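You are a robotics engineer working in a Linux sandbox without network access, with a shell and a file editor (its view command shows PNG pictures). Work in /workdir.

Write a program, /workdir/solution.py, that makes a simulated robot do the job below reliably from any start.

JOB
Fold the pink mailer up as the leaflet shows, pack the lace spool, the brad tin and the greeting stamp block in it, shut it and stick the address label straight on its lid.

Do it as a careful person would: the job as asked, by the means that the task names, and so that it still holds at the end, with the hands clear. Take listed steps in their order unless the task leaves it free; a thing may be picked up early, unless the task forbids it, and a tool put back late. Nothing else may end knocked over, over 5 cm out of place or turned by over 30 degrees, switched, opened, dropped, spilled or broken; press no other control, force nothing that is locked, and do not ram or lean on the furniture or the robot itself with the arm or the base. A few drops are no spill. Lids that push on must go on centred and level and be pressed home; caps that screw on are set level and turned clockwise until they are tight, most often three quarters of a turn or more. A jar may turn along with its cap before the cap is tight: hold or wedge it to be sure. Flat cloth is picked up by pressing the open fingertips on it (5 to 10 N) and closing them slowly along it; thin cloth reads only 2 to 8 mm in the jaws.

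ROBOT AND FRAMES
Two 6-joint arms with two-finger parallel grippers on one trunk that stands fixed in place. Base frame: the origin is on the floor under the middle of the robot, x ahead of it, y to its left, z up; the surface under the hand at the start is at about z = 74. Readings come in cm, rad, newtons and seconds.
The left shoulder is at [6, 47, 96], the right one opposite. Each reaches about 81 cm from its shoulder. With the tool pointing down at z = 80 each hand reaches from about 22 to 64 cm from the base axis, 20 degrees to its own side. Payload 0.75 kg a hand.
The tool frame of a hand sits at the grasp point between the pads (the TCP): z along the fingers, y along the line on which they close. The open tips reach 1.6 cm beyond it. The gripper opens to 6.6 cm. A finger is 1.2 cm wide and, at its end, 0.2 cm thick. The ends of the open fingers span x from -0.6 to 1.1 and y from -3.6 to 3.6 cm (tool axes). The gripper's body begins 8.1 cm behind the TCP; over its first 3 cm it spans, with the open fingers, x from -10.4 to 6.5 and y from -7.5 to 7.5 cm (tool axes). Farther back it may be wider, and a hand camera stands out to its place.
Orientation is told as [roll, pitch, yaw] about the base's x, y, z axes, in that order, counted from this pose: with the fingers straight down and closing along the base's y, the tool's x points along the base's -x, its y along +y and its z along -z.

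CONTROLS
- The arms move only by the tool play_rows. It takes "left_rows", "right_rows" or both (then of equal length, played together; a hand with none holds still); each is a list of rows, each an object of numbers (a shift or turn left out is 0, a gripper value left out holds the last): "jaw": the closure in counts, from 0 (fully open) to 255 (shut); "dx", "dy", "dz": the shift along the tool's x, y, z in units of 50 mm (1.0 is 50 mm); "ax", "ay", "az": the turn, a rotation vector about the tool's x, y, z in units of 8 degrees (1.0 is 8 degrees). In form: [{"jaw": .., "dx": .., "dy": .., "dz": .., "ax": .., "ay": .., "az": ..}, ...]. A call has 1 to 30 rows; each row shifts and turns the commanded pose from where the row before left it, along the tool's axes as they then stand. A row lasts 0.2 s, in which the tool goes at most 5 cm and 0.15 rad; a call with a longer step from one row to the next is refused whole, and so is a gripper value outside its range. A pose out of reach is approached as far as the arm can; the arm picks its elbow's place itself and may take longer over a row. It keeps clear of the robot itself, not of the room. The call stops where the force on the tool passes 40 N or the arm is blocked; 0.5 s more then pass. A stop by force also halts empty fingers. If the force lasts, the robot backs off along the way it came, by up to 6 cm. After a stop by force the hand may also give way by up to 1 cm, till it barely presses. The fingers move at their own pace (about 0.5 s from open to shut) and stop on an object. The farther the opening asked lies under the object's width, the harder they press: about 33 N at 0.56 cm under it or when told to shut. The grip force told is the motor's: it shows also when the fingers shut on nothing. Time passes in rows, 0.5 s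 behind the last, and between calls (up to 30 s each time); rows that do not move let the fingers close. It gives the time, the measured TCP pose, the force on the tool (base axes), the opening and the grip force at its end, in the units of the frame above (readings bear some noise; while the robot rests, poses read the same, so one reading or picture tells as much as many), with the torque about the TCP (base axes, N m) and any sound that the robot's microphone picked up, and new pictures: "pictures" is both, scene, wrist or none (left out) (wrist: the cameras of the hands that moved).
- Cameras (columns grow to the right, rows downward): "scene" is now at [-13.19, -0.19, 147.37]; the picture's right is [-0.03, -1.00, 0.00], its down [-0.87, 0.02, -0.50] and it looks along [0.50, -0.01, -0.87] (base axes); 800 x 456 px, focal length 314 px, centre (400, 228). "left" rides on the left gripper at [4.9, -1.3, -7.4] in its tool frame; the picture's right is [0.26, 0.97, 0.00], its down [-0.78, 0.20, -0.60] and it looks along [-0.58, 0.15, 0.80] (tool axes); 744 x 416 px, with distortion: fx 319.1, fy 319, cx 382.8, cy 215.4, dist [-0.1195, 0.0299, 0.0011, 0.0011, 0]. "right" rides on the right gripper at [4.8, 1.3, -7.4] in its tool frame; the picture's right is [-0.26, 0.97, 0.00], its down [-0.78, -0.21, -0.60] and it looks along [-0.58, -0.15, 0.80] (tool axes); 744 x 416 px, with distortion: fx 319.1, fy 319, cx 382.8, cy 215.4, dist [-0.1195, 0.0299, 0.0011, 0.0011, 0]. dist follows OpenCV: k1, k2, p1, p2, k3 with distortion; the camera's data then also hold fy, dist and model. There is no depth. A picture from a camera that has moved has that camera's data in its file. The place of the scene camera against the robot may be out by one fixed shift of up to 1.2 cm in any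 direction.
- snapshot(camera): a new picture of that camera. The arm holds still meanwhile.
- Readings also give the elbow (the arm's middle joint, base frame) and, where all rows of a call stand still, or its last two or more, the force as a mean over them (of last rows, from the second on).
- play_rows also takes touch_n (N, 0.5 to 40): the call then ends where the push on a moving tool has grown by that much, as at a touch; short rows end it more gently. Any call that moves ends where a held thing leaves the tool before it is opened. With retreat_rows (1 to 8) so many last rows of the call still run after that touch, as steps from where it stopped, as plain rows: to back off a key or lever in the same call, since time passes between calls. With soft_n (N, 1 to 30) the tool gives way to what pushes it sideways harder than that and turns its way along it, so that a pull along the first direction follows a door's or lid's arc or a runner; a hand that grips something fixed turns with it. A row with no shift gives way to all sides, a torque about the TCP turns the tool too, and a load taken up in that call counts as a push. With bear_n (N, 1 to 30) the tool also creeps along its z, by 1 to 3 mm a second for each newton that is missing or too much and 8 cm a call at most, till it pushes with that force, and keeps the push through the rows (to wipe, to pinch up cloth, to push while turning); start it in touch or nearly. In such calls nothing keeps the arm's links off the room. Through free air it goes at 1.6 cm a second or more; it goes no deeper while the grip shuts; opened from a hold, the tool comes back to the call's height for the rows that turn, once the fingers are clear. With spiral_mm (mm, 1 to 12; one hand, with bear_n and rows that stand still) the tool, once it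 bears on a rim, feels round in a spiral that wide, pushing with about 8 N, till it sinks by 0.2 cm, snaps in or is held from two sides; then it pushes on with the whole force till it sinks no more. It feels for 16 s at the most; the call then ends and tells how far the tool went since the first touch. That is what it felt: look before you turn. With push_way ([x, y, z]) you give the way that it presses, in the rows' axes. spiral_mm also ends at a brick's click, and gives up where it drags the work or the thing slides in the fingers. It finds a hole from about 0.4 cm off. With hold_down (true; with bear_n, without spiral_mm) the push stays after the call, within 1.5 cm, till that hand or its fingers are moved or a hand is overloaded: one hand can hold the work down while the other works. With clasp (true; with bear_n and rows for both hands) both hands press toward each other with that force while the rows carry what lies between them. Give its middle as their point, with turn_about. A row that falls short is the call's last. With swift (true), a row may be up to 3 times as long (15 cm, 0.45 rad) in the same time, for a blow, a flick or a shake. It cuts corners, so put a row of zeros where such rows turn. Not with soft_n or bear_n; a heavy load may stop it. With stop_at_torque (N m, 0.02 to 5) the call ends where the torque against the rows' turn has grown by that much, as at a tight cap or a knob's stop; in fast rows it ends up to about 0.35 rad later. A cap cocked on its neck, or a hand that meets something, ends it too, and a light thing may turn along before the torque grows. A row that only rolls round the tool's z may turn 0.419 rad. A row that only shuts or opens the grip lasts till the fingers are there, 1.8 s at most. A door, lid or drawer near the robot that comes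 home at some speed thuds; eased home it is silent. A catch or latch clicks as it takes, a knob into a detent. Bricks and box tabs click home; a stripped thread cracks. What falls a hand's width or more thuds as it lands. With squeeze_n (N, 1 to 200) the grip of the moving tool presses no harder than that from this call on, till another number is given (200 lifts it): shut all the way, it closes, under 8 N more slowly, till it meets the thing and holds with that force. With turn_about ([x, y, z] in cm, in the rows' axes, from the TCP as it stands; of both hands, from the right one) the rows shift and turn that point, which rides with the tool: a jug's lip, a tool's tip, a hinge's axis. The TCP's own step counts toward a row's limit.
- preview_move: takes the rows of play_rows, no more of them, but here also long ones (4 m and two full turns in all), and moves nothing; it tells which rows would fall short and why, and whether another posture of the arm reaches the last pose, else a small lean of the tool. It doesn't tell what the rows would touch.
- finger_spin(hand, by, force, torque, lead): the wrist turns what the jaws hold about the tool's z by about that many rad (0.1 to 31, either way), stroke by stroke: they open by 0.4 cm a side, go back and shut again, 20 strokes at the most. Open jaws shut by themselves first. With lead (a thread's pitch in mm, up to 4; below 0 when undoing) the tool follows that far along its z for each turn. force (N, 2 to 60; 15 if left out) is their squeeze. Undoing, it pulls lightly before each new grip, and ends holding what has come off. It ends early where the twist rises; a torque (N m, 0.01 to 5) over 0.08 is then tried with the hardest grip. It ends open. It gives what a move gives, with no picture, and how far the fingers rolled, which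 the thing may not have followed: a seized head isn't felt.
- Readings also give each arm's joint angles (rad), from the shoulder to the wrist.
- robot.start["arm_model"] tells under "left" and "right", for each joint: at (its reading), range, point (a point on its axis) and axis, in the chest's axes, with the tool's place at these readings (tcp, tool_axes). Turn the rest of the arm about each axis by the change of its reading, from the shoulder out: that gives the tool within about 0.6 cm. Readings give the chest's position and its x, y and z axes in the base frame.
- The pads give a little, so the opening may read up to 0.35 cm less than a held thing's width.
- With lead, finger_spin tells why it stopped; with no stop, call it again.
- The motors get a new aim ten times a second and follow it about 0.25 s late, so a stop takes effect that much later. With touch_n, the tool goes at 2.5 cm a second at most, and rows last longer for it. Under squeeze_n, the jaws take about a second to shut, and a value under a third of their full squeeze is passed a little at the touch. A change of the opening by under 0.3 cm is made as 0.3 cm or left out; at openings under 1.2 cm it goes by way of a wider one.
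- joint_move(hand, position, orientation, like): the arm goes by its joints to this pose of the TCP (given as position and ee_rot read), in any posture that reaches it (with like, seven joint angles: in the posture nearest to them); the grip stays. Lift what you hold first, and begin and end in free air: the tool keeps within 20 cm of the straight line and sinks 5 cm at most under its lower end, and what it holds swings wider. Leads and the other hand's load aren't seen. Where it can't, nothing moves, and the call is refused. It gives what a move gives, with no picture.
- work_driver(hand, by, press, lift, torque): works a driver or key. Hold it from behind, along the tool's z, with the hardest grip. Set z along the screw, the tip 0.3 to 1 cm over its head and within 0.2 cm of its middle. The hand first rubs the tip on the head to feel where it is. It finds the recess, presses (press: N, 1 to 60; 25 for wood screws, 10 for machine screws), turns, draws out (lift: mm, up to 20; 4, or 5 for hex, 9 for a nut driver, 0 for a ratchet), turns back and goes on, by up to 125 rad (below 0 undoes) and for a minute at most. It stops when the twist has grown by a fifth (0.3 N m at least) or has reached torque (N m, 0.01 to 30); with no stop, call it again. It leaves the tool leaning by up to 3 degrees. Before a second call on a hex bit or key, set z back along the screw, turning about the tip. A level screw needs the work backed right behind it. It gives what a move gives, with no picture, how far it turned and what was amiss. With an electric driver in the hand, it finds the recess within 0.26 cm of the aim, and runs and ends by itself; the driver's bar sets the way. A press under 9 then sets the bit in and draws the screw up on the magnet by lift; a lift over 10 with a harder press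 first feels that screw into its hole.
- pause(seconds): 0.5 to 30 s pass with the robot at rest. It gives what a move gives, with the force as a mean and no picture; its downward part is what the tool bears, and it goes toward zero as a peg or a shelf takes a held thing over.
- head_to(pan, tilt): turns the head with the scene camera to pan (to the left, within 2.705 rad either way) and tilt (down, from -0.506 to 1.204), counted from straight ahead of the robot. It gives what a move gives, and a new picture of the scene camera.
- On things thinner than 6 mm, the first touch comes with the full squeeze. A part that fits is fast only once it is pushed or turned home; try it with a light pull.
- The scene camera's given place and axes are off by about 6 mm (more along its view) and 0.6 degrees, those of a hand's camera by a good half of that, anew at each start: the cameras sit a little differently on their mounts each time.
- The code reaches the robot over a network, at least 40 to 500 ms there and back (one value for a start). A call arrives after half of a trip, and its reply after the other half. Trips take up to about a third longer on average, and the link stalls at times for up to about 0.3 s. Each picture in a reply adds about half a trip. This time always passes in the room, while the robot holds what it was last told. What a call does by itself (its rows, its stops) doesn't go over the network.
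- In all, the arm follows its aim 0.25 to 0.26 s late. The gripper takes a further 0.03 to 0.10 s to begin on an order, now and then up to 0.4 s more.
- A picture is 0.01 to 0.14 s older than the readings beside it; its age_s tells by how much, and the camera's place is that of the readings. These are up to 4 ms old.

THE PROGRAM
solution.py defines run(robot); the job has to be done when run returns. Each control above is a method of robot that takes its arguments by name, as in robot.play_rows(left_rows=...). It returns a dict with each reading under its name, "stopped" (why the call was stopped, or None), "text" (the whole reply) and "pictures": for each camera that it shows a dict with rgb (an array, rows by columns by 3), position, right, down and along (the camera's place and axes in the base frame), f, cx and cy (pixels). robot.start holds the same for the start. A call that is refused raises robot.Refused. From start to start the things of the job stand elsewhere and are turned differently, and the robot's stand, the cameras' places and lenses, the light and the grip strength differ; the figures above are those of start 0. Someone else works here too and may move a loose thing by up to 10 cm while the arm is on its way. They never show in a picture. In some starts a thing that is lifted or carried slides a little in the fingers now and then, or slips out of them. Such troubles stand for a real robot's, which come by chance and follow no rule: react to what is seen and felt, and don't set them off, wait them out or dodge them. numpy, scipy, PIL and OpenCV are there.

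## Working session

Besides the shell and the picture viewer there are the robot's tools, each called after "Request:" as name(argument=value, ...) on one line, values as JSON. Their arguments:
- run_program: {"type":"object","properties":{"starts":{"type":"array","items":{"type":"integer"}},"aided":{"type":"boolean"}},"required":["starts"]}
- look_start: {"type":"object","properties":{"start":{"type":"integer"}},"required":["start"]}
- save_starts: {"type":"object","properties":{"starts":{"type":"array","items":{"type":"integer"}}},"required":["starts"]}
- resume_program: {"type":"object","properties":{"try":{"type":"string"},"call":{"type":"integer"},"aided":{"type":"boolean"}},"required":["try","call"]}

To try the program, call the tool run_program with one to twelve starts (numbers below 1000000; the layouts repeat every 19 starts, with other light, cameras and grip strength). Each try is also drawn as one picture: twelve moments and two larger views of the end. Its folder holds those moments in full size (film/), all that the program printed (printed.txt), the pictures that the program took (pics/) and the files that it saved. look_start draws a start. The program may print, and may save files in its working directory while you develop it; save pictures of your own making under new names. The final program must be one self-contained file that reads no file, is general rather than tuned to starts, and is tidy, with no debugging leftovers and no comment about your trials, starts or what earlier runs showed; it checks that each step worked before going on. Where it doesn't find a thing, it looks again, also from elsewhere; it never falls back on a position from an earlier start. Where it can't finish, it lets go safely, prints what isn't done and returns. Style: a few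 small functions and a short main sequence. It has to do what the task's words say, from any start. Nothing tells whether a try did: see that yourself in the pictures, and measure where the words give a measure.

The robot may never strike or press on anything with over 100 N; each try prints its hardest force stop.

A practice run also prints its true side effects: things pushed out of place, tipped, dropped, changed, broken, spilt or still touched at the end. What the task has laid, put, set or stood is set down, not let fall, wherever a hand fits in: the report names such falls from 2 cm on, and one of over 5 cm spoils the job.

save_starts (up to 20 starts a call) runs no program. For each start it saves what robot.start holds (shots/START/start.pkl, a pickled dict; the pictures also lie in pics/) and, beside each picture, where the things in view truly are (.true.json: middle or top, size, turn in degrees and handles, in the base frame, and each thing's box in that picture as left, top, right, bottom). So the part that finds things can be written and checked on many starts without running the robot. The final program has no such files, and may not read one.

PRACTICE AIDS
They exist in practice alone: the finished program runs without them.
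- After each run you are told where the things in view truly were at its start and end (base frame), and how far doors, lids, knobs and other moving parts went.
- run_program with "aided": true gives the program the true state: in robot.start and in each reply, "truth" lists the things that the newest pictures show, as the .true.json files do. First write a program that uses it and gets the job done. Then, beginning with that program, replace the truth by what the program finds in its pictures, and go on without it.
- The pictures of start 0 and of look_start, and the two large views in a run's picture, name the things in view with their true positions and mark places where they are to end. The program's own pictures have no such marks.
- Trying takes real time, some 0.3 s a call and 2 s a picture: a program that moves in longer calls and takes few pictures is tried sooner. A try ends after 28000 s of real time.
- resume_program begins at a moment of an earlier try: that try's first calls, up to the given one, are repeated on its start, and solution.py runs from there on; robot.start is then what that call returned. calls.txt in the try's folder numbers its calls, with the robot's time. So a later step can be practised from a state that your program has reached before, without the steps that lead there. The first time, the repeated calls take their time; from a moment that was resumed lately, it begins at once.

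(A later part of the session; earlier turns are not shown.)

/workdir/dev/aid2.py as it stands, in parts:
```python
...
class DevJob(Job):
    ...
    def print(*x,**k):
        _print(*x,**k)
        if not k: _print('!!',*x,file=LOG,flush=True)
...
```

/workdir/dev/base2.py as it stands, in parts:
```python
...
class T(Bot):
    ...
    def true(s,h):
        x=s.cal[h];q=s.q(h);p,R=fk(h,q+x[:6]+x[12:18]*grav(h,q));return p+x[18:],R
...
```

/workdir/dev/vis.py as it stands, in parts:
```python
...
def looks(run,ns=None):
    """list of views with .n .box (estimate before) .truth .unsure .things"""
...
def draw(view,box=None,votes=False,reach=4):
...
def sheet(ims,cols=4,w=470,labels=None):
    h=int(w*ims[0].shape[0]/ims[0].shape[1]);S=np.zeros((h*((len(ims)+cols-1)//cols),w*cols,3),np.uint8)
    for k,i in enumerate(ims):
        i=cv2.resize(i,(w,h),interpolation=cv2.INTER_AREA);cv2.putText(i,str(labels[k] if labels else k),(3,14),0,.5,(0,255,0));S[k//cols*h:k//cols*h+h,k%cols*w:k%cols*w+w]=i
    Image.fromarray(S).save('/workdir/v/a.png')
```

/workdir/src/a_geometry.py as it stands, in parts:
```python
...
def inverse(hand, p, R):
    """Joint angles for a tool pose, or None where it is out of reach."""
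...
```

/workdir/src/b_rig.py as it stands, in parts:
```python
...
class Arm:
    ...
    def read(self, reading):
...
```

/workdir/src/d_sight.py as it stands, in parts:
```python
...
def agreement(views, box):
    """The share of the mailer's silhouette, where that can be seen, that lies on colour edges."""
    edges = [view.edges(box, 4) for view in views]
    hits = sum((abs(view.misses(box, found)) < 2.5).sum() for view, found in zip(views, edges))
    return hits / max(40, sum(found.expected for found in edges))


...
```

```bash
cd /workdir && python3 - <<'E'
import pickle,re,glob
import numpy as np
np.set_printoptions(precision=2,suppress=True)
exec(''.join(open(f).read() for f in sorted(glob.glob('/workdir/src/[a-b]_*.py'))))
rows=[]
for d in sorted(glob.glob('runs/07[5-9]_*')+glob.glob('runs/08*')):
    try: L=pickle.load(open(d+'/log.pkl','rb'))
    except Exception as e: continue
    for l in L:
        r=l['r']
        for h in l['hands']:
            p=np.array(r[h+'_position']);e=l['told'][h][0]-p
            q=inverse(h,*l['told'][h]);qq=np.delete(r[h+'_joint angles'],2)
            if np.linalg.norm(e)>4.2 and q is not None and (not r['stopped'] or 'blocked' in r['stopped']) and 'reach' not in r['text']:
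                rows.append((np.linalg.norm(e),d[5:],l['n'],h,e,np.degrees(q-qq),(r['stopped'] or '')[:50]))
for x in sorted(rows,key=lambda x:x[0]): print('%.2f'%x[0],*x[1:])
E
```

```text
4.25 081_start3 86 left [-2.84  0.42 -3.14] [ 1.81  2.4   1.1  -1.34  0.95  0.51] 
4.33 081_start4 84 right [-3.55  2.47 -0.08] [ 4.54  0.01 -0.02  1.25  0.36  0.17] 
4.36 081_start3 290 left [-0.04  2.2  -3.76] [-1.27  3.23  1.23  0.24  0.45  0.58] 
4.40 081_start9 78 left [-2.97  0.61 -3.2 ] [ 1.78  2.04  1.37 -1.45  1.37  0.82] 
4.42 080_start5 320 left [-3.4  -1.97 -2.02] [ 3.89  1.91  0.16 -0.38  0.08  1.66] 
4.50 081_start18 80 left [-3.02  0.61 -3.28] [ 1.88  2.39  1.29 -1.2   1.27  0.4 ] 
4.51 079_start4 84 right [ 4.06 -1.39  1.38] [-4.4  -0.86 -1.27 -1.33  0.07 -0.79] 
4.52 080_start4 323 right [-3.66  2.46 -0.96] [ 4.55  1.03 -0.04  1.07  0.47  0.1 ] 
4.53 080_start3 317 left [ 0.12  2.32 -3.89] [-1.52  3.29  1.34  0.15  0.14 -0.06] 
4.56 081_start9 113 left [-3.12  0.39 -3.3 ] [ 1.92  2.39  1.16 -1.1   1.25  0.59] 
4.59 080_start4 140 left [ 2.33  3.35 -2.11] [-3.83  1.97 -0.04 -0.3   0.48 -0.52] 
4.65 081_start3 286 left [-0.16  2.56 -3.87] [-1.27  3.12  1.52  0.13  1.14  0.17] 
4.67 080_start3 126 right [ 4.23 -1.77  0.89] [-4.56 -0.54 -0.78 -1.51 -0.33  0.17] 
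4.71 081_start9 68 left [-3.55  0.21 -3.09] [ 2.41  2.17  1.46 -0.82  1.26 -0.  ] 
4.74 080_start5 335 left [-4.04 -1.56 -1.93] [4.   1.1  1.35 0.42 0.71 0.98] 
4.76 079_start2 97 right [ 4.33 -1.64  1.13] [-4.71 -0.58 -1.24 -1.36 -0.04 -0.73] 
4.83 081_start3 76 left [-3.6   0.31 -3.2 ] [ 2.36  2.3   1.61 -1.37  1.21  0.42] 
4.85 081_start3 293 left [ 0.15  3.2  -3.64] [-2.06  2.65  1.91  0.66  1.62 -0.06] 
4.87 079_start3 70 left [-3.64  0.27 -3.23] [ 2.4   2.53  1.56 -1.63  1.05  0.7 ] 
4.88 080_start1 142 right [ 4.44 -1.57  1.29] [-4.72 -0.94 -0.97 -1.54 -0.61  0.29] 
4.96 081_start18 71 right [ 4.51 -1.54  1.37] [-4.68 -0.85 -0.96 -1.45 -0.33 -0.51] 
4.98 081_start4 150 left [-3.83  0.21 -3.18] [ 2.73  2.12  1.53 -1.42  1.27  0.83] stopped in row 7 (left hand): the arm was blocked 
4.99 075_start0 95 right [ 4.6  -1.62  1.03] [-4.68 -0.14 -1.67 -1.62  0.31 -0.15] 
4.99 081_start3 77 right [ 4.52 -1.74  1.2 ] [-4.83 -1.1  -0.41 -1.53 -0.85 -0.16] 
5.01 081_start9 69 right [ 4.44 -1.46  1.81] [-4.91 -1.45 -1.   -1.37 -0.24 -0.42] 
5.05 079_start1 113 right [ 4.6  -1.77  1.13] [-4.86 -0.47 -1.42 -1.75  0.03  0.11] 
5.10 081_start18 70 left [-3.89  0.33 -3.28] [ 2.73  2.31  1.72 -1.24  1.11  0.45] 
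5.10 081_start4 202 left [-4.04  0.05 -3.12] [ 2.86  2.17  1.58 -1.13  1.3   0.79] stopped in row 7 (left hand): the arm was blocked 
5.11 080_start5 308 left [-4.29 -2.69 -0.73] [ 4.9   0.31  0.85  0.59 -0.52  0.7 ] 
5.22 080_start5 181 left [-3.81  0.62 -3.52] [ 2.62  2.43  1.64 -1.99  1.29  0.84] stopped in row 5 (left hand): the arm was blocked 
5.30 080_start3 125 left [-3.96  0.25 -3.51] [ 2.63  2.56  1.73 -1.34  1.23  0.58] 
5.30 081_start9 68 right [ 4.69 -1.25  2.13] [-4.94 -2.33 -0.2  -2.06 -0.91  0.23] 
5.31 080_start3 327 left [-1.23  2.95 -4.24] [-0.49  3.26  2.63 -0.32  1.03  0.67] 
5.32 080_start3 326 left [-1.48  2.77 -4.29] [-0.32  3.38  2.29 -0.03  1.32  0.27] 
5.33 079_start2 96 left [-3.96  0.4  -3.56] [ 2.67  2.57  1.64 -1.4   1.41  0.21] 
5.36 075_start0 94 left [-4.01  0.35 -3.54] [ 2.57  2.6   1.68 -1.49  1.54 -0.28] 
5.36 080_start3 320 left [-0.01  3.17 -4.33] [-1.85  3.33  1.97  0.36  1.3   0.45] 
5.38 080_start3 334 left [ 1.63 -1.38  4.94] [-0.6  -1.87 -6.55  0.18  5.42 -0.44] 
5.44 079_start1 112 left [-4.11  0.24 -3.55] [ 2.84  2.49  1.77 -1.8   1.24  0.93] 
5.44 080_start1 141 left [-4.05  0.29 -3.61] [ 2.69  2.62  1.7  -1.4   1.28  0.46] 
5.45 080_start3 337 left [ 1.56 -0.94  5.13] [-0.81 -2.06 -6.78 -0.18  6.33  0.44] 
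5.48 079_start3 71 right [ 4.99 -2.15  0.69] [-5.35 -0.54 -0.31 -1.43 -0.75 -0.43] 
5.50 080_start4 166 left [-4.05  0.59 -3.68] [ 2.61  2.46  1.83 -1.68  1.51  0.74] stopped in row 7 (left hand): the arm was blocked 
5.51 081_start3 285 left [-0.46  2.66 -4.8 ] [-1.26  4.19  1.45  0.57  1.11 -0.18] 
5.52 080_start3 316 left [-0.04  2.86 -4.71] [-1.57  4.06  1.46 -0.05  0.94  0.19] 
5.55 081_start3 289 left [-0.21  3.47 -4.33] [-1.84  2.99  2.59  0.29  1.51  0.45] 
5.56 079_start4 83 right [ 4.82 -0.55  2.72] [-4.69 -2.39 -1.24 -2.03 -0.99  0.72] 
5.61 079_start4 83 left [-4.18  0.44 -3.71] [ 2.88  2.54  1.75 -1.44  1.28  0.82] 
5.62 080_start5 233 left [-4.31  0.36 -3.59] [ 3.07  2.52  1.62 -1.89  1.51  0.8 ] stopped in row 8 (left hand): the arm was blocked 
5.67 079_start2 96 right [ 5.   -0.93  2.51] [-4.95 -2.44 -0.91 -1.98 -0.96  0.37] 
5.70 081_start4 150 right [ 5.04 -1.31  2.3 ] [-5.24 -2.5  -0.06 -2.4  -1.62  0.69] stopped in row 7 (left hand): the arm was blocked 
5.70 080_start4 166 right [ 5.01 -1.    2.53] [-5.01 -2.51 -0.62 -2.09 -1.27  0.71] stopped in row 7 (left hand): the arm was blocked 
5.74 080_start1 141 right [ 5.07 -1.34  2.33] [-5.19 -2.26 -0.61 -2.08 -0.56  0.17] 
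5.74 080_start5 181 right [ 5.09 -1.32  2.3 ] [-5.23 -2.57 -0.05 -2.26 -1.51  1.27] stopped in row 5 (left hand): the arm was blocked 
5.78 081_start3 76 right [ 5.11 -1.17  2.42] [-5.05 -2.16 -0.85 -2.06 -0.47 -0.08] 
5.78 075_start0 94 right [ 5.11 -1.07  2.47] [-4.91 -2.16 -0.85 -2.26 -0.63  0.51] 
5.78 080_start4 360 left [-4.62 -2.68 -2.22] [5.   1.88 0.47 0.84 0.24 0.94] 
5.81 080_start3 330 left [-1.73  2.96 -4.68] [-0.09  3.55  2.81 -0.03  1.26 -0.02] 
5.83 080_start4 218 left [-4.42  0.35 -3.79] [ 3.1   2.61  1.7  -1.66  1.61  0.54] stopped in row 7 (left hand): the arm was blocked 
5.84 080_start5 336 left [-4.81 -2.49 -2.17] [5.18 1.63 0.73 0.51 0.5  1.14] 
5.86 079_start1 112 right [ 5.16 -1.4   2.4 ] [-5.2  -2.29 -0.76 -2.16 -0.55 -0.19] 
5.90 081_start4 202 right [ 5.23 -1.12  2.49] [-5.26 -2.4  -0.62 -2.2  -1.34  0.55] stopped in row 7 (left hand): the arm was blocked 
5.92 081_start18 70 right [ 5.17 -0.76  2.79] [-4.97 -2.53 -0.78 -2.11 -1.24  0.47] 
5.98 080_start3 338 left [ 1.69 -1.    5.65] [-0.92 -1.79 -8.03 -0.18  6.84  0.49] 
6.03 080_start5 321 left [-4.77 -3.07 -2.03] [ 5.57  1.86  0.31 -0.02 -0.04  1.78] 
6.09 080_start3 125 right [ 5.39 -1.25  2.54] [-5.34 -2.41 -0.75 -2.21 -0.99 -0.24] 
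6.13 080_start4 270 left [-4.79  0.13 -3.82] [ 3.49  2.73  1.62 -1.71  1.86  0.99] stopped in row 5 (left hand): the arm was blocked 
6.22 080_start5 233 right [ 5.54 -1.61  2.31] [-5.73 -2.26 -0.7  -2.57 -0.88  0.59] stopped in row 8 (left hand): the arm was blocked 
6.41 079_start3 70 right [ 5.7  -1.42  2.57] [-5.47 -2.47 -0.38 -2.25 -1.06  0.19] 
6.49 080_start5 306 left [-5.14 -3.39 -2.04] [6.01 1.76 0.35 0.53 0.25 1.4 ] 
6.59 080_start4 218 right [ 5.86 -1.16  2.8 ] [-5.84 -2.49 -1.07 -2.41 -1.5   1.05] stopped in row 7 (left hand): the arm was blocked 
6.60 080_start4 342 left [-5.2  -3.41 -2.21] [ 5.88  1.95  0.47  0.9  -0.17  0.91] 
6.97 080_start4 270 right [ 6.17 -1.34  2.94] [-6.12 -2.55 -1.44 -2.48 -0.9   0.69] stopped in row 5 (left hand): the arm was blocked 
7.21 080_start5 322 left [-5.91 -3.58 -2.07] [ 6.68  1.67  0.67  0.08 -0.09  1.81] 
7.45 080_start5 307 left [-6.07 -3.77 -2.09] [6.91 1.82 0.52 0.52 0.2  1.58] 
7.52 080_start4 361 left [-6.29 -3.59 -2.02] [6.88 1.33 1.17 1.44 0.31 0.79] 
7.63 080_start4 362 left [-6.41 -3.61 -2.01] [7.03 1.46 0.83 1.2  0.32 0.77] 
8.64 080_start4 343 left [-6.88 -4.72 -2.25] [ 8.07  2.05  0.21  0.31 -0.06  2.26] stopped in row 5 (left hand): the arm was blocked 
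```

```bash
cd /workdir && python3 - <<'E'
exec(open('dev/vis.py').read())
V=looks('081_start3',[48,49,97,103,104])
for v in V: print(v.n,v.hand,agreement([v],v.box))
sheet([draw(v,v.box) for v in V[:4]],2,760,[v.n for v in V])
E
```

```text
48 left 0.58
49 right 0.5882352941176471
97 right 0.38786279683377306
103 left 0.49056603773584906
104 right 0.5344827586206896
```

View /workdir/v/a.png

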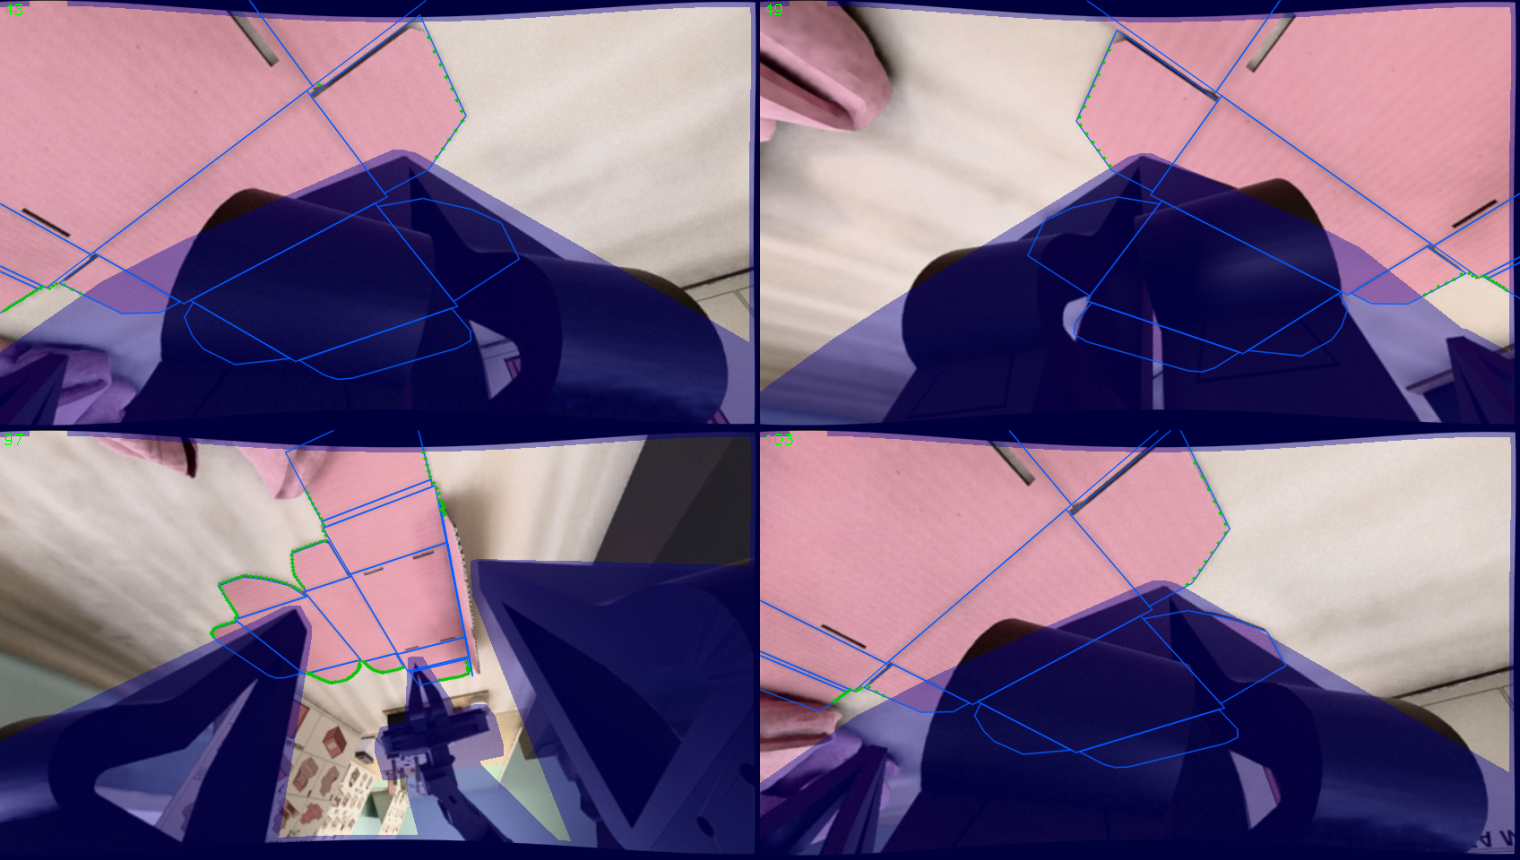

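```bash
cd /workdir
sed -n '/^== 11 /,$p' runs/081_start9/out.txt | cut -c1-200 | head -40; echo; sed -n '/^== 17 /,$p' runs/081_start18/out.txt | cut -c1-200 | head -50
```

```text
== 11 packing the stamp block from call 304
  305 look r a0.84 [0.7 0.4 0.4] 
306 place_box.draw_box l [16 -1.2 3.2] e[-0.2 0.2 0.2] F[-6 5 -2] w0.8/28 |  box[38.2 -0.5 -90 0] 
307 place_box.draw_box l [8.8 -2.4 3.2] e[-0.4 0.4 0.6] F[1 -2 10] w0.8/27 |  
308 place_box.release l [8.7 -2.1 3.3] e[-0.1 0.3 0.2] F[1 0 -3] w0.8/27 |  
309 release.grip l [8.6 -2 3.4] e[-0.2 0.3 0.3] F[1 0 -3] w3.4 |  
310 place_box.release l [9 -2.2 10.3] e[0.2 0.2 0.1] F[0 1 -3] w3.4 |  
311 tr l [22.1 0 19] e[0.1 0 0] F[-3 4 1] w6.6 |  
312 tr r [21.8 -0.1 18.9] e[-0.2 0 -0.1] F[2 -4 -1] w6.5 |  
  314 look lr a0.92 [0.7 0.3 0.5] 
!! packing the stamp block: a place is out of reach
315 withdraw.release l [22.4 -0.5 19] e[0 0 0] F[-3 5 0] w6.6 |  
316 release.grip l [22.4 -0.5 19] e[0 0 0] F[-3 4 -1] w6.6 |  
317 withdraw.release l [24.5 -0.5 24.6] e[0 0 0] F[0 0 -3] w6.6 |  
318 tr l [22.2 -0.5 18.5] e[-0.1 0.1 -0.5] F[0 1 3] w6.6 |  
  320 look lr a0.89 [0.7 0.3 0.4] 
!! packing the stamp block: a place is out of reach
321 withdraw.release l [22.2 -0.5 18.3] e[-0.1 0 -0.3] F[3 -4 0] w6.6 |  
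322 release.grip l [22.2 -0.4 18.3] e[-0.1 0.1 -0.3] F[4 -4 0] w6.6 |  
323 withdraw.release l [24.3 -0.5 24.2] e[0.1 -0.1 0] F[0 0 -3] w6.6 |  
324 tr l [22.4 -0.5 18.5] e[0 0.1 -0.5] F[1 0 2] w6.6 |  
  326 look lr a0.90 [0.7 0.3 0.5] 
!! packing the stamp block: a place is out of reach
327 withdraw.release l [22.3 -0.4 18.3] e[0 0.1 -0.3] F[0 1 2] w6.6 |  
328 release.grip l [22.3 -0.4 18.2] e[0 0 -0.3] F[1 1 2] w6.6 |  
329 withdraw.release l [24.4 -0.4 24.4] e[0 -0.1 0.2] F[0 -1 -3] w6.6 |  
330 tr l [22.2 -0.6 18.9] e[-0.1 -0.1 -0.1] F[0 2 2] w6.6 |  
  332 look lr a0.90 [0.7 0.3 0.4] 
!! packing the stamp block: a place is out of reach
333 withdraw.release l [22.3 -0.7 18.7] e[0 0 -0.2] F[0 1 2] w6.6 |  
334 release.grip l [22.3 -0.7 18.7] e[0 -0.1 -0.2] F[0 0 2] w6.6 |  
335 withdraw.release l [24.4 -0.7 24.8] e[0.1 -0.1 0.2] F[0 0 -3] w6.6 |  
336 tr l [22.2 -0.5 18.7] e[-0.1 0.1 -0.3] F[0 1 2] w6.6 |  
!! NOT DONE packing the stamp block

== 17 shutting the lid from call 439
  441 look lr a0.78 [-0.3 -0.4 -1.1] 
442 tr r [0.9 4.5 22.2] e[-0.1 -0.6 0.2] F[6 -7 -2] w6.6 |  
  443 look l a0.75 [-0.3 -0.5 -1.3] 
444 tr r [1 4.8 21] e[0 -0.3 -0.3] F[-5 4 4] w6.6 |  
445 shut_lid.close_lid r [1 3 15.3] e[-0.4 -0.3 1] F[0 -1 9] w4.1 | l=6 tf=115 
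446 shut_lid.close_lid r [1.6 -1.6 8.6] e[-0.3 0.3 1.4] F[2 -2 1] w4.8 | l=64 tf=106 box[38.3 0.1 -83 0] spool[39.2 3.8 74.2 106]t0 tin[39.2 -3.5 74.2 -75]t0 block[35.3 -0.3 74.2 -85]t0 stopped in row
447 shut_lid.close_lid l [21.9 3.1 18.6] e[0 -0.2 -0.4] F[3 -3 -1] w6.6 r [1.4 -1.8 7.6] e[-0.6 0.2 0.9] F[-1 -1 5] w4.3 | l=72 tf=103 box[38.7 0.3 -84 0] spool[39.5 3.9 74.2 106]t0 tin[39.5 -3.4 74.2
448 shut_lid.close_lid r [1.1 -5.1 6.4] e[-1 0.8 2.2] F[-3 3 15] w6.6 | l=91 tf=88 box[34.9 -0.3 -88 0] spool[36.2 3.3 74.2 100]t0 tin[35.7 -4.1 74.2 -77]t0 block[31.8 -0.4 74.2 -89]t0 
449 close_lid.wait |  
450 shut_lid.close_lid r [0.8 -4.9 11.1] e[-0.2 0.3 0.6] F[0 0 -3] w6.6 |  
451 tr r [1.1 -5 22.8] e[0.1 0.3 0.8] F[0 0 -4] w6.6 |  
452 travel.restate |  
453 tr r [22 0.5 19.2] e[0.1 0.2 0.2] F[-1 0 3] w6.6 |  
  455 look lr a0.91 [-0.4 -0.4 -1] bw=90/91 l=90/91 tf=71/88
== 18 the label from call 455
456 tr l [22.4 4.4 18.8] e[-0.2 0 -0.2] F[0 0 1] w6.6 |  
457 travel.restate |  
458 tr l [33.1 5 23.9] e[0 0.1 0.5] F[-1 1 -3] w6.6 |  
  459 glance label [0 -0.6 0 0]
!! the label: a place is out of the left arm's reach
460 withdraw.release l [33.1 5.1 24.2] e[0 0.1 0.3] F[0 1 -3] w6.6 |  
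461 release.grip l [33.1 5.1 24.2] e[0 0.1 0.3] F[-1 1 -3] w6.6 |  
462 withdraw.release l [33.2 5.1 30.2] e[0 0.1 0.3] F[0 0 -4] w6.6 |  
463 tr l [22.6 4.5 18.7] e[0 0 -0.3] F[-1 0 3] w6.6 |  
464 tr l [33.2 5.1 23.8] e[0.1 0.1 0.4] F[0 2 -3] w6.6 |  
  465 glance label [0 -0.5 0 0]
!! the label: a place is out of the left arm's reach
466 withdraw.release l [33.2 5.1 24] e[0 0.1 0.2] F[0 0 -3] w6.6 |  
467 release.grip l [33.2 5.1 24] e[0 0.1 0.3] F[0 0 -3] w6.6 |  
468 withdraw.release l [33.3 5 30] e[0.1 0 0.2] F[0 1 -3] w6.6 |  
469 tr l [22.6 4.4 18.9] e[-0.1 -0.1 -0.1] F[0 0 2] w6.6 |  
470 tr l [33.1 5.1 23.6] e[-0.1 0.2 0.2] F[-1 0 -3] w6.6 |  
  471 glance label [0 -0.6 0 -0.5]
!! the label: a place is out of the left arm's reach
472 withdraw.release l [33.2 5.2 23.8] e[0.1 0.1 0.2] F[0 -1 -2] w6.6 |  
473 release.grip l [33.2 5.2 23.8] e[0.1 0.1 0.2] F[-1 0 -2] w6.6 |  
474 withdraw.release l [33.3 5.1 29.8] e[0.2 0 0.1] F[0 1 -2] w6.6 |  
475 tr l [22.5 4.3 18.7] e[-0.1 -0.1 -0.3] F[1 1 2] w6.6 |  
476 tr l [33.2 4.8 23.9] e[0.1 -0.1 0.5] F[0 -1 -3] w6.6 |  
  477 glance label [0 -0.5 0 0]
!! the label: a place is out of the left arm's reach
478 withdraw.release l [33.2 4.9 24.1] e[0 0 0.2] F[-1 1 -1] w6.6 |  
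479 release.grip l [33.2 4.9 24.1] e[0 0 0.2] F[-1 1 -2] w6.6 |  
480 withdraw.release l [33.3 4.8 30] e[0.1 0 0.1] F[-1 0 -4] w6.6 |  
481 tr l [22.6 4.5 18.8] e[0 0 -0.2] F[-1 1 2] w6.6 |  
!! NOT DONE the label
```

```bash
cd /workdir && python3 - <<'E'
import glob,json
import numpy as np
for s in range(19):
    T={}
    for f in glob.glob(f'shots/{s}/pics/*.true.json'):
        for x in json.load(open(f))['things']: T[x['name']]=x
    if s==0: print([(n,np.round(x['centre'],1).tolist(),np.round(x['size'],1).tolist()) for n,x in T.items() if 'mailer' not in n])
    print(s,*[f"{n.split()[-1]}({T[n]['centre'][0]:.1f},{T[n]['centre'][1]:.1f},{T[n]['yaw']:.0f})" for n in T if n.split()[-1] in('label','block','tin','spool','feeder','board','dispenser')])
E
```

```text
[('lace spool', [28.0, 34.5, 75.3], [4.2, 4.2, 1.7]), ('brad tin', [27.6, 25.1, 75.3], [4.0, 4.0, 1.7]), ('greeting stamp block', [32.8, 29.6, 75.3], [4.4, 2.4, 1.7]), ('address label', [39.6, 29.4, 82.0], [6.0, 8.5, 0.0])]
0 spool(28.0,34.5,88) tin(27.6,25.1,-92) block(32.8,29.6,-92) label(39.6,29.4,-92)
1 spool(30.2,33.8,86) tin(29.5,24.4,-94) block(34.8,28.7,-94) label(41.7,28.2,-94)
2 spool(35.7,33.5,82) tin(34.3,24.2,-98) block(40.0,28.2,-98) label(46.7,27.2,-98)
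3 spool(29.0,38.9,93) tin(29.5,29.5,-87) block(34.2,34.5,-87) label(41.0,34.8,-87)
4 spool(23.6,29.9,92) tin(23.9,20.5,-88) block(28.7,25.4,-88) label(35.6,25.6,-88) feeder(39.6,25.8,-88) board(33.5,25.6,-88)
5 spool(31.9,34.3,80) tin(30.2,25.0,-100) block(36.0,28.8,-100) label(42.7,27.6,-100) feeder(46.7,26.9,-100)
6 spool(26.2,35.4,85) tin(25.5,26.0,-95) block(30.8,30.3,-95) label(37.6,29.8,-95)
7 spool(29.5,39.1,83) tin(28.4,29.8,-97) block(33.9,33.8,-97) label(40.7,33.0,-97) feeder(44.7,32.6,-97)
8 spool(30.7,39.5,84) tin(29.7,30.1,-96) block(35.2,34.2,-96) label(42.0,33.5,-96)
9 spool(37.8,30.4,90) tin(37.8,21.0,-90) block(42.8,25.8,-90) label(49.6,25.8,-90)
10 spool(34.9,35.1,87) tin(34.4,25.8,-93) block(39.7,30.2,-93) label(46.5,29.9,-93)
11 spool(39.3,35.7,87) tin(38.8,26.3,-93) block(44.0,30.7,-93) label(50.9,30.4,-93)
12 spool(35.8,34.5,83) tin(34.6,25.1,-97) block(40.2,29.2,-97) label(47.0,28.3,-97) feeder(51.0,27.8,-97)
13 spool(37.0,33.9,91) tin(37.1,24.5,-89) block(42.1,29.3,-89) label(48.9,29.4,-89)
14 spool(32.7,34.3,88) tin(32.3,24.9,-92) block(37.5,29.4,-92) label(44.4,29.2,-92)
15 spool(33.8,35.7,79) tin(32.0,26.5,-101) block(37.8,30.1,-101) label(44.5,28.7,-101) feeder(48.5,27.9,-101)
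16 spool(33.7,34.8,92) tin(33.9,25.4,-88) block(38.8,30.2,-88) label(45.7,30.4,-88)
17 spool(29.4,35.8,84) tin(28.3,26.4,-96) block(33.8,30.6,-96) label(40.6,29.8,-96) feeder(44.7,29.3,-96)
18 spool(50.2,24.0,-96) tin(51.1,33.3,84) block(45.7,29.2,84) label(38.8,29.8,84) feeder(34.8,30.2,84)
```

```bash
cd /workdir && grep -h glance runs/08[01]_start*/out.txt runs/079_start*/out.txt | cut -c1-100 | head -70; grep -n "glance" runs/081_start9/out.txt; grep -n "stopped" runs/081_start18/out.txt | cut -c150-400
```

```text
  40 glance label [0.2 0.3 0 360]
  376 glance stamp block [0.3 0.3 0 180.5]
  378 glance brad tin [0.3 0.3 0 94]
  380 glance lace spool [0.2 0.1 0 -86]
  382 glance stamp block [0.3 0.2 0 181]
  395 glance brad tin [0.3 0.2 0 94]
  397 glance brad tin [0.4 0.1 0 94]
  410 glance lace spool [0.2 0.3 0 -86]
  412 glance lace spool [0.2 0.2 0 -86]
  495 glance label [0.3 0.3 0 360]
  40 glance label False
  42 glance label [-0.3 -0.1 0 360]
  40 glance label [-0.5 0.1 0 360]
  620 glance stamp block [-0.5 0.1 0 180.5]
  622 glance brad tin [-0.5 0.2 0 88]
  624 glance lace spool [-0.5 0.1 0 -92]
  626 glance stamp block [-0.4 -0.1 0 180]
  639 glance brad tin [-0.4 0.1 0 88]
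  641 glance brad tin [-0.4 0 0 88]
  654 glance lace spool [-0.5 0.1 0 -92]
  656 glance lace spool [-0.5 0 0 -92]
  745 glance label [-0.5 0 0 360]
  756 glance label [-0.5 0.1 0 360]
  767 glance label [-0.5 0 0 360]
  778 glance label [-0.5 0.1 0 360]
  40 glance label [0 0 0 360]
  589 glance stamp block [-0.1 0 0 181]
  591 glance brad tin [0.1 0.1 0 100]
  593 glance lace spool [0 -0.1 0 -80]
  595 glance stamp block [0 -0.1 0 180]
  608 glance brad tin [0.1 0.1 0 100]
  610 glance brad tin [0.1 -0.2 0 100]
  623 glance lace spool [-0.1 -0.1 0 -80]
  625 glance lace spool [-0.1 -0.1 0 -80]
  713 glance label [0 0 0 360]
  40 glance label [0 -0.5 0 0]
  306 glance stamp block [-0.1 -0.7 0 0]
  308 glance brad tin [0.1 -0.6 0 -84]
  310 glance lace spool [-0.1 -0.7 0 96]
  312 glance stamp block [0.1 -0.6 0 0]
  325 glance brad tin [0 -0.6 0 -84]
  327 glance brad tin [0.1 -0.5 0 -84]
  340 glance lace spool [-0.1 -0.7 0 96]
  342 glance lace spool [0 -0.5 0 96]
  356 glance lace spool False
  358 glance lace spool False
  360 glance lace spool False
  362 glance lace spool False
  364 glance lace spool False
  366 glance lace spool False
  368 glance lace spool False
  370 glance lace spool [-0.2 -0.3 0.5 -115]
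  372 glance lace spool [-0.1 -0.3 0.5 -115]
  459 glance label [0 -0.6 0 0]
  465 glance label [0 -0.5 0 0]
  471 glance label [0 -0.6 0 -0.5]
  477 glance label [0 -0.5 0 0]
  40 glance label False
  42 glance label [-0.2 -0.1 0 360]
  40 glance label [-0.5 0.2 0 359.5]
  40 glance label [0.5 0.3 0 180]
  40 glance label [0.2 0.3 0 360]
  40 glance label [0 0.3 0 360]
  293 glance stamp block [0 0.3 0 181.5]
  295 glance brad tin [0.1 0.4 0 98]
  297 glance lace spool [-0.1 0.3 0 -82]
  300 glance stamp block [0 0.2 0 180]
  312 glance brad tin [0.2 0.3 0 98]
  315 glance brad tin [0.2 0.2 0 98]
  327 glance lace spool [-0.1 0.3 0 -82]
25:  40 glance label [0.5 0.3 0 180]
 74.2 -75]t0 block[35.3 -0.3 74.2 -85]t0 stopped in row 27 (right hand): the held thing left the tool; the commanded pose
```

```bash
cd /workdir && python3 - <<'E'
exec(open('dev/vis.py').read())
V=looks('081_start9',[40])+looks('081_start3',[40])+looks('081_start18',[40])+looks('081_start4',[40])
sheet([draw(v) for v in V],2,760)
E
```

```text
(no output)
```

View /workdir/v/a.png

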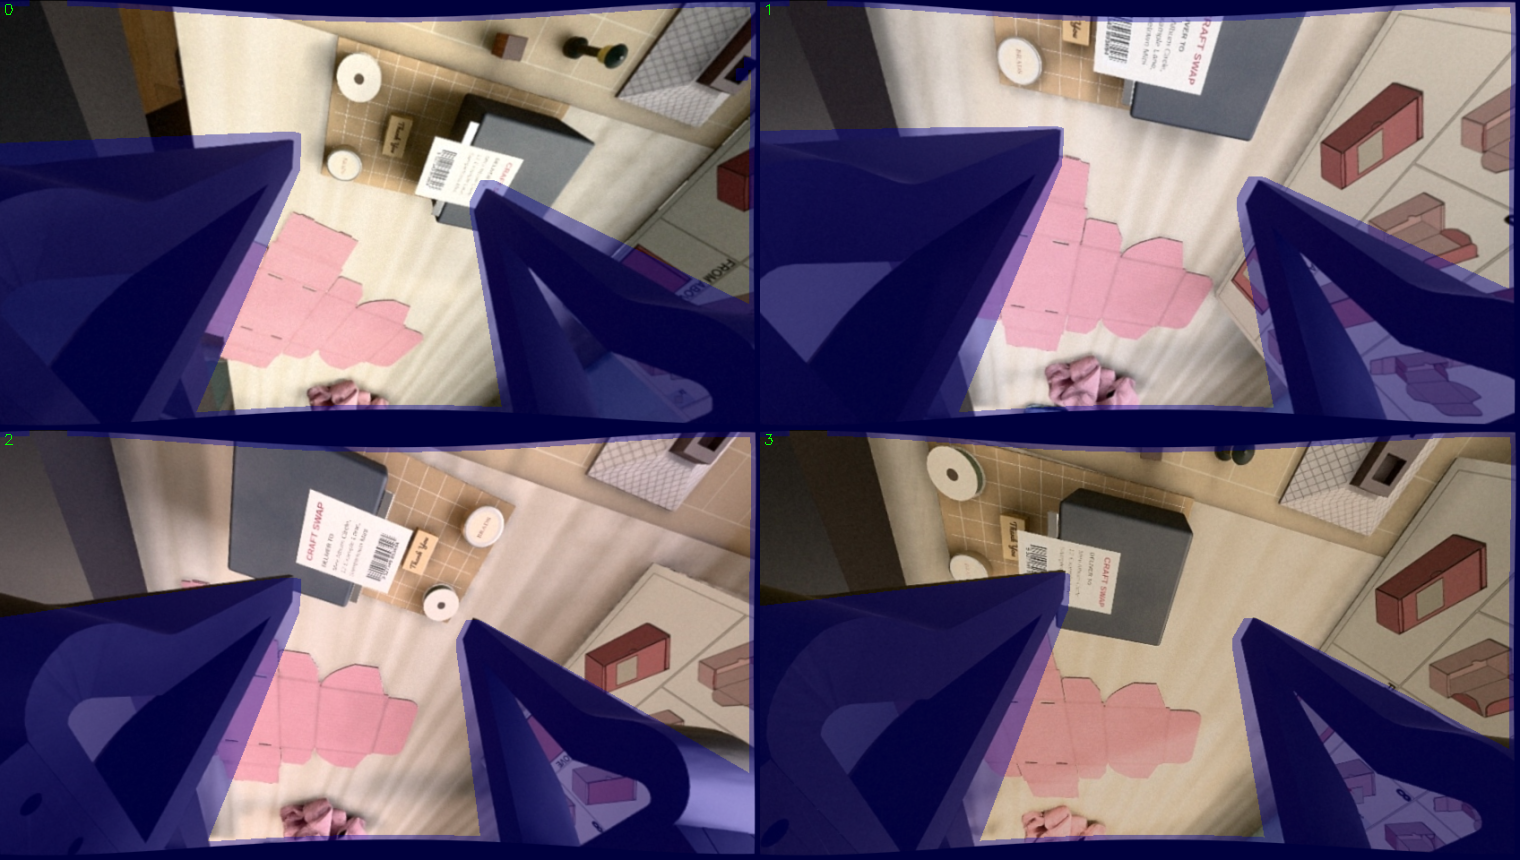

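```bash
cd /workdir && grep -H "^!!" runs/07[5-9]_*/out.txt runs/08*/out.txt | cut -c6-120 | uniq -c; sed -n '/^== 13 /,/^== 14 /p' runs/081_start18/out.txt | cut -c1-190 | head -24; cat runs/081_start18/printed.txt | tail -20; tail -30 runs/081_start18/calls.txt | cut -c1-100 | tail -3
```

```text
      1 075_start0/out.txt:!! packing the stamp block: the brad tin is nowhere to be seen
      2 075_start0/out.txt:!! packing the stamp block: the stamp block is nowhere to be seen
      1 075_start0/out.txt:!! packing the stamp block: the brad tin is nowhere to be seen
      1 075_start0/out.txt:!! NOT DONE packing the stamp block
      4 077_start0/out.txt:!! packing the stamp block: the fingers missed the stamp block
      1 077_start0/out.txt:!! NOT DONE packing the stamp block
      4 079_start1/out.txt:!! the left back ear: the left arm was stopped on its way
      1 079_start1/out.txt:!! NOT DONE the left back ear
      4 079_start3/out.txt:!! the back wall and left side: a place is out of the right arm's reach
      1 079_start3/out.txt:!! NOT DONE the back wall and left side
      1 079_start4/out.txt:!! the back wall and left side: the left arm was stopped on its way
      3 079_start4/out.txt:!! the back wall and left side: the mailer does not look as it should
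      1 079_start4/out.txt:!! NOT DONE the back wall and left side
      2 080_start3/out.txt:!! the left side: the tabs of the left side have not clicked in
      2 080_start3/out.txt:!! the left side: a place is out of the left arm's reach
      1 080_start3/out.txt:!! NOT DONE the left side
      1 080_start4/out.txt:!! sliding it into place: the blank does not slide into place
      3 080_start4/out.txt:!! the front wall: the front wall does not stay up
      4 080_start4/out.txt:!! the label: the left arm was stopped on its way
      1 080_start4/out.txt:!! NOT DONE the label
      1 080_start5/out.txt:!! sliding it into place: the blank does not slide into place
      2 080_start5/out.txt:!! the front wall: the front wall does not stay up
      1 081_start18/out.txt:!! squaring the front wall: the front wall does not stay up
      1 081_start18/out.txt:!! packing the lace spool: the mailer has been moved
      4 081_start18/out.txt:!! the label: a place is out of the left arm's reach
      1 081_start18/out.txt:!! NOT DONE the label
      1 081_start3/out.txt:!! squaring the front wall: the front wall does not stay up
      2 081_start3/out.txt:!! the left side: the tabs of the left side have not clicked in
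      2 081_start3/out.txt:!! the left side: the back wall does not stay upright
      1 081_start3/out.txt:!! NOT DONE the left side
      4 081_start4/out.txt:!! the front wall: the front wall does not stay up
      1 081_start4/out.txt:!! NOT DONE the front wall
      1 081_start9/out.txt:!! the front wall: the front wall does not stay up
      4 081_start9/out.txt:!! packing the stamp block: a place is out of reach
      1 081_start9/out.txt:!! NOT DONE packing the stamp block
== 13 packing the lace spool from call 337
  338 look r a0.95 [-0.4 -0.4 -0.7] 
339 tr l [26.5 11.8 23.4] e[0.2 0.2 0] F[4 -7 -3] w6.6 |  
  340 glance lace spool [-0.1 -0.7 0 96]
341 tr l [22.9 11.7 8] e[-0.1 0.1 0.1] F[-1 2 2] w6.6 |  
  342 glance lace spool [0 -0.5 0 96]
343 pack.pick l [23.3 11.6 4] e[0.1 -0.1 0] F[0 -2 2] w6.2 |  
344 pack.pick l [23.3 11.6 0.9] e[0.1 -0.1 0] F[2 -5 3] w6.2 |  
345 pick.grip l [23.3 11.6 0.9] e[0.1 -0.1 0] F[2 -5 4] w4.1/14 |  
346 pack.pick l [23.3 11.8 11.9] e[0.1 0.1 -0.1] F[1 0 -4] w4.1/13 |  spool[50.4 24.2 85.4 -96]t0 
347 tr l [16.9 -2.1 11.3] e[-0.1 -0.1 -0.1] F[0 0 2] w4.1/13 |  box[37.5 -0.1 -84 0] spool[36.2 17.6 85 115]t0 tin[38.8 -3.5 74.2 -75]t0 block[35 -0.4 74.2 -84]t0 
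  348 look r a0.93 [-0.5 -0.5 -1.2] bw=91/89
!! packing the lace spool: the mailer has been moved
349 withdraw.release l [17.5 0.8 11.2] e[-0.1 -0.1 -0.2] F[0 0 3] w4.1/13 |  spool[36.1 17.5 84.9 115]t1 
350 release.grip l [17.6 0.7 11] e[0 -0.2 -0.3] F[-1 0 2] w5.1 |  spool[35.9 17.4 74 115]t0  heard: thud
351 withdraw.release l [17.7 -1 17.3] e[0 0 0.3] F[0 0 -3] w5.1 |  
352 tr l [22.4 3.5 19.3] e[0 0.1 0.3] F[0 0 -4] w6.6 |  
  354 look lr a0.83 [-0.4 -0.4 -1.2] bw=91/89
355 tr l [26 15.5 23.3] e[0 0.1 -0.1] F[3 -6 -2] w6.6 |  
  356 glance lace spool False
357 tr l [32.3 6.8 23.5] e[0 0.1 0.1] F[-4 5 1] w6.6 |  
  358 glance lace spool False
359 tr l [33.3 -3.5 23.5] e[0.1 -0.2 0.1] F[-3 4 1] w6.6 |  
  360 glance lace spool False
squaring the front wall: the front wall does not stay up
packing the lace spool: the mailer has been moved
the label: a place is out of the left arm's reach
the label: a place is out of the left arm's reach
the label: a place is out of the left arm's reach
the label: a place is out of the left arm's reach
NOT DONE the label
479 1056.0 s play_rows
480 1057.6 s play_rows
481 1059.8 s play_rows
```

```bash
cd /workdir && python3 - <<'E'
# jumps of things while no hand is near (true disturbances)
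import pickle,glob,numpy as np
for d in sorted(glob.glob('runs/0[5-9]*_*')):
    try: L=pickle.load(open(d+'/log.pkl','rb'))
    except Exception: continue
    last={}
    names={}
    for line in open(d+'/out.txt'):
        p=line.split()
        if p and p[0].isdigit(): names[int(p[0])]=p[1]
    for l in L:
        for t in l['r'].get('truth',[]):
            if t['name'] in('pink mailer','lace spool','brad tin','greeting stamp block','address label'):
                c=np.array(t['centre']);o=last.get(t['name'])
                if o is not None and np.linalg.norm(c[:2]-o[:2])>1.5 and abs(c[2]-o[2])<.6 and names.get(l.get('n'),'').startswith(('tr','travel')) and c[2]<76.5:
                    print(d[5:],l['n'],names.get(l['n']),t['name'],o.round(1),c.round(1),round(t['yaw']))
                last[t['name']]=c
E
```

```text
058_start0 153 tr pink mailer [37.8 -4.9 76.2] [35.6 -7.5 76.2] -85
062_start0 236 tr pink mailer [39.3 -0.4 74.1] [42.   4.6 74.1] -63
062_start0 236 tr lace spool [40.2  3.2 75.1] [41.4  8.3 75.1] -141
062_start0 236 tr brad tin [40.2 -4.  75.1] [44.2  1.7 75.1] -168
062_start0 236 tr greeting stamp block [37.2 -0.5 75.1] [40.   3.7 75.1] -66
081_start18 347 tr pink mailer [39.   0.6 74.1] [37.5 -0.1 74.1] -84
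081_start18 347 tr greeting stamp block [36.6  0.6 75.1] [35.  -0.4 75.1] -84
```

```bash
cd /workdir && grep -l "left the tool" runs/*/out.txt | tr '\n' ' '; echo; grep -H -E "thud" runs/*/out.txt | cut -c6-220; for f in runs/060_start0/out.txt; do grep -n -B6 -A3 "thud" $f | cut -c1-200; done
```

```text
runs/048_start0/out.txt runs/063_start0/out.txt runs/068_start0/out.txt runs/069_start0/out.txt runs/070_start0/out.txt runs/078_start0/out.txt runs/079_start2/out.txt runs/080_start4/out.txt runs/080_start5/out.txt runs/081_start18/out.txt runs/081_start3/out.txt 
080_start3/out.txt:340 tr l [21.2 -2.2 19.1] e[0 -0.1 0.1] F[-3 6 0] w6.6 | bw=84 row=0 rbe=59 riw=1 rwt=1 box[44.3 -3.2 -121 0]  heard: thud
081_start18/out.txt:350 release.grip l [17.6 0.7 11] e[0 -0.2 -0.3] F[-1 0 2] w5.1 |  spool[35.9 17.4 74 115]t0  heard: thud
```

```bash
cd /workdir && grep -H "left the tool" runs/*/out.txt | cut -c6-60 | awk '{print $1,$2}' | tr '\n' ';'; echo; for r in 058 059 060 061; do grep -E "pick|stow|spool\[|tin\[|block\[" runs/${r}_start0/out.txt | cut -c1-190 | head -24; echo; done 2>/dev/null | head -70
```

```text
048_start0/out.txt:108 go.roll_side;063_start0/out.txt:247 go.pinch_flat;068_start0/out.txt:267 go.close_lid;069_start0/out.txt:267 go.close_lid;069_start0/out.txt:269 go.close_lid;069_start0/out.txt:270 go.close_lid;070_start0/out.txt:268 go.close_lid;070_start0/out.txt:269 go.close_lid;070_start0/out.txt:271 go.close_lid;078_start0/out.txt:396 shut_lid.close_lid;079_start2/out.txt:403 shut_lid.close_lid;079_start2/out.txt:404 shut_lid.close_lid;080_start4/out.txt:553 fold_side.roll_side;080_start4/out.txt:731 shut_lid.close_lid;080_start4/out.txt:732 shut_lid.close_lid;080_start5/out.txt:700 shut_lid.close_lid;081_start18/out.txt:446 shut_lid.close_lid;081_start3/out.txt:252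 fold_side.roll_side;


186 pick.grip l [29.6 -5.4 0.7] e[-0.2 -0.1 -0.2] F[-1 0 6] w4.3/16 |  
187 go.pick l [29.7 -5.2 12.1] e[-0.1 0.1 0.2] F[0 1 -3] w4.3/16 |  block[33.2 29.4 86 -92]t1 
188 tr l [17 -1.9 11.4] e[0 0.1 -0.1] F[2 -2 0] w4.3/16 |  block[36.5 16.7 85.2 -90]t0 
189 go.stow l [0 -2.3 1.6] e[0 -0.2 0] F[0 0 2] w4.3/16 |  block[36.2 -0.4 75.6 -90]t0 
190 go.stow l [0 -2.3 0.5] e[0 -0.2 -0.1] F[1 1 2] w4.3/16 |  block[36.3 -0.4 74.4 -90]t0 
191 stow.grip l [0 -2.3 0.4] e[0 -0.2 -0.2] F[4 -2 3] w5.2 |  block[36.2 -0.4 74.2 -90]t0 
192 go.stow l [16.9 -2 11.5] e[0 0 0] F[-4 4 -1] w5.2 |  
196 pick.grip l [25.5 -10.5 0.7] e[0.2 -0.1 -0.2] F[1 1 8] w3.9/16 |  tin[27.4 25.1 74.4 -91]t0 
197 go.pick l [25.1 -10.4 12.1] e[-0.2 0 0.2] F[-1 0 -4] w3.8/15 |  tin[27.6 24.6 85.9 -91]t1 
198 tr l [16.7 -2 11.4] e[-0.3 0 -0.1] F[2 -2 0] w3.8/16 |  tin[35.8 16.4 85.2 166]t1 
199 go.stow l [-3.5 1.3 1.7] e[0 -0.1 0.1] F[0 0 2] w3.8/16 |  tin[39.1 -3.8 75.6 166]t1 
200 go.stow l [-3.4 1.3 0.5] e[0.1 -0.1 0] F[7 -3 2] w3.8/16 |  tin[39.1 -3.8 74.4 166]t1 
201 stow.grip l [-3.4 1.3 0.5] e[0.1 -0.1 -0.1] F[-6 3 3] w4.8 |  box[37.9 -0.3 -89 0] block[36.1 -0.5 74.2 -90]t0 
202 go.stow l [16.9 -1.9 11.6] e[-0.1 0.1 0.1] F[-4 3 -2] w4.8 |  
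207 pick.grip l [35 -9.1 0.7] e[0 0.2 -0.2] F[-2 2 7] w4.1/13 |  spool[27.8 34.6 74.4 88]t0 
208 go.pick l [35 -9 12.1] e[0 0.2 0.2] F[1 0 -3] w4.1/12 |  spool[28.1 34.6 85.8 89]t1 
209 tr l [22.5 -2.3 10.9] e[-0.2 0 -0.1] F[2 -3 1] w4.1/15 |  spool[35.1 22.1 84.8 -118]t13 
210 tr l [16.7 -1.9 11.4] e[-0.3 0.1 0] F[3 -2 1] w4.1/16 |  spool[35.5 16.3 85.2 -166]t0 
211 go.stow l [3.4 1.3 1.7] e[-0.1 -0.1 0] F[-1 -1 2] w4.0/16 |  spool[39 3 75.4 -166]t0 
212 go.stow l [3.5 1.2 0.5] e[0 -0.2 0] F[4 -2 4] w4.1/16 |  spool[39 3.1 74.4 -166]t0 
213 stow.grip l [3.6 1.2 0.5] e[0.1 -0.2 0] F[-1 0 -1] w5.0 |  spool[38.9 3.2 74.2 -166]t0 
214 go.stow l [16.9 -2 11.6] e[-0.1 0 0.1] F[-4 3 -1] w5.0 |  

222 _run_code.go r [5.1 3.8 20.3] e[-0.2 -0.1 1.8] F[-1 2 6] w0.2 | l=5 tf=23 box[37.9 -0.3 -88 2] block[36.1 -0.3 74.6 -90]t2 
229 _run_code.go r [5.1 2.8 15.5] e[-0.2 0.1 1.3] F[3 -4 10] w0.2 | l=8 tf=123 box[38 -0.3 -88 4] block[36.2 -0.4 74.9 -90]t4 
230 _run_code.go r [5.1 3.2 14.9] e[-0.3 0 1.2] F[3 -4 8] w0.2 | l=10 tf=133 box[38.3 -0.3 -86 4] spool[39.5 3.2 74.6 -165]t4 block[36.5 -0.4 74.9 -89]t4 
231 go.wait |  box[38.4 -0.3 -86 3] block[36.5 -0.5 74.6 -88]t3 
232 _run_code.go r [5.2 2.7 18.6] e[0 -0.1 0.1] F[0 -1 0] w0.2 | l=1 tf=69 box[38.3 -0.3 -87 0] spool[39.4 3.1 74.4 -165]t0 block[36.3 -0.4 74.4 -90]t0 
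```

```bash
cd /workdir && ls -d runs/05[89]* runs/06[01]*; for r in runs/059* runs/060*; do echo $r; cut -c1-200 $r/out.txt | grep -vE "^[0-9]+ travel.restate" | sed -n '1,200p' | grep -n -iE "slip|Fail|t[1-9][0-9]|left the" ; cat $r/printed.txt | tail -5; done
```

```text
runs/058_start0
runs/059_start0
runs/060_start0
runs/061_start0
runs/059_start0
runs/060_start0
34:209 tr l [22.5 -2.3 10.9] e[-0.2 0 -0.1] F[2 -3 1] w4.1/15 |  spool[35.1 22.1 84.8 -118]t13 
```

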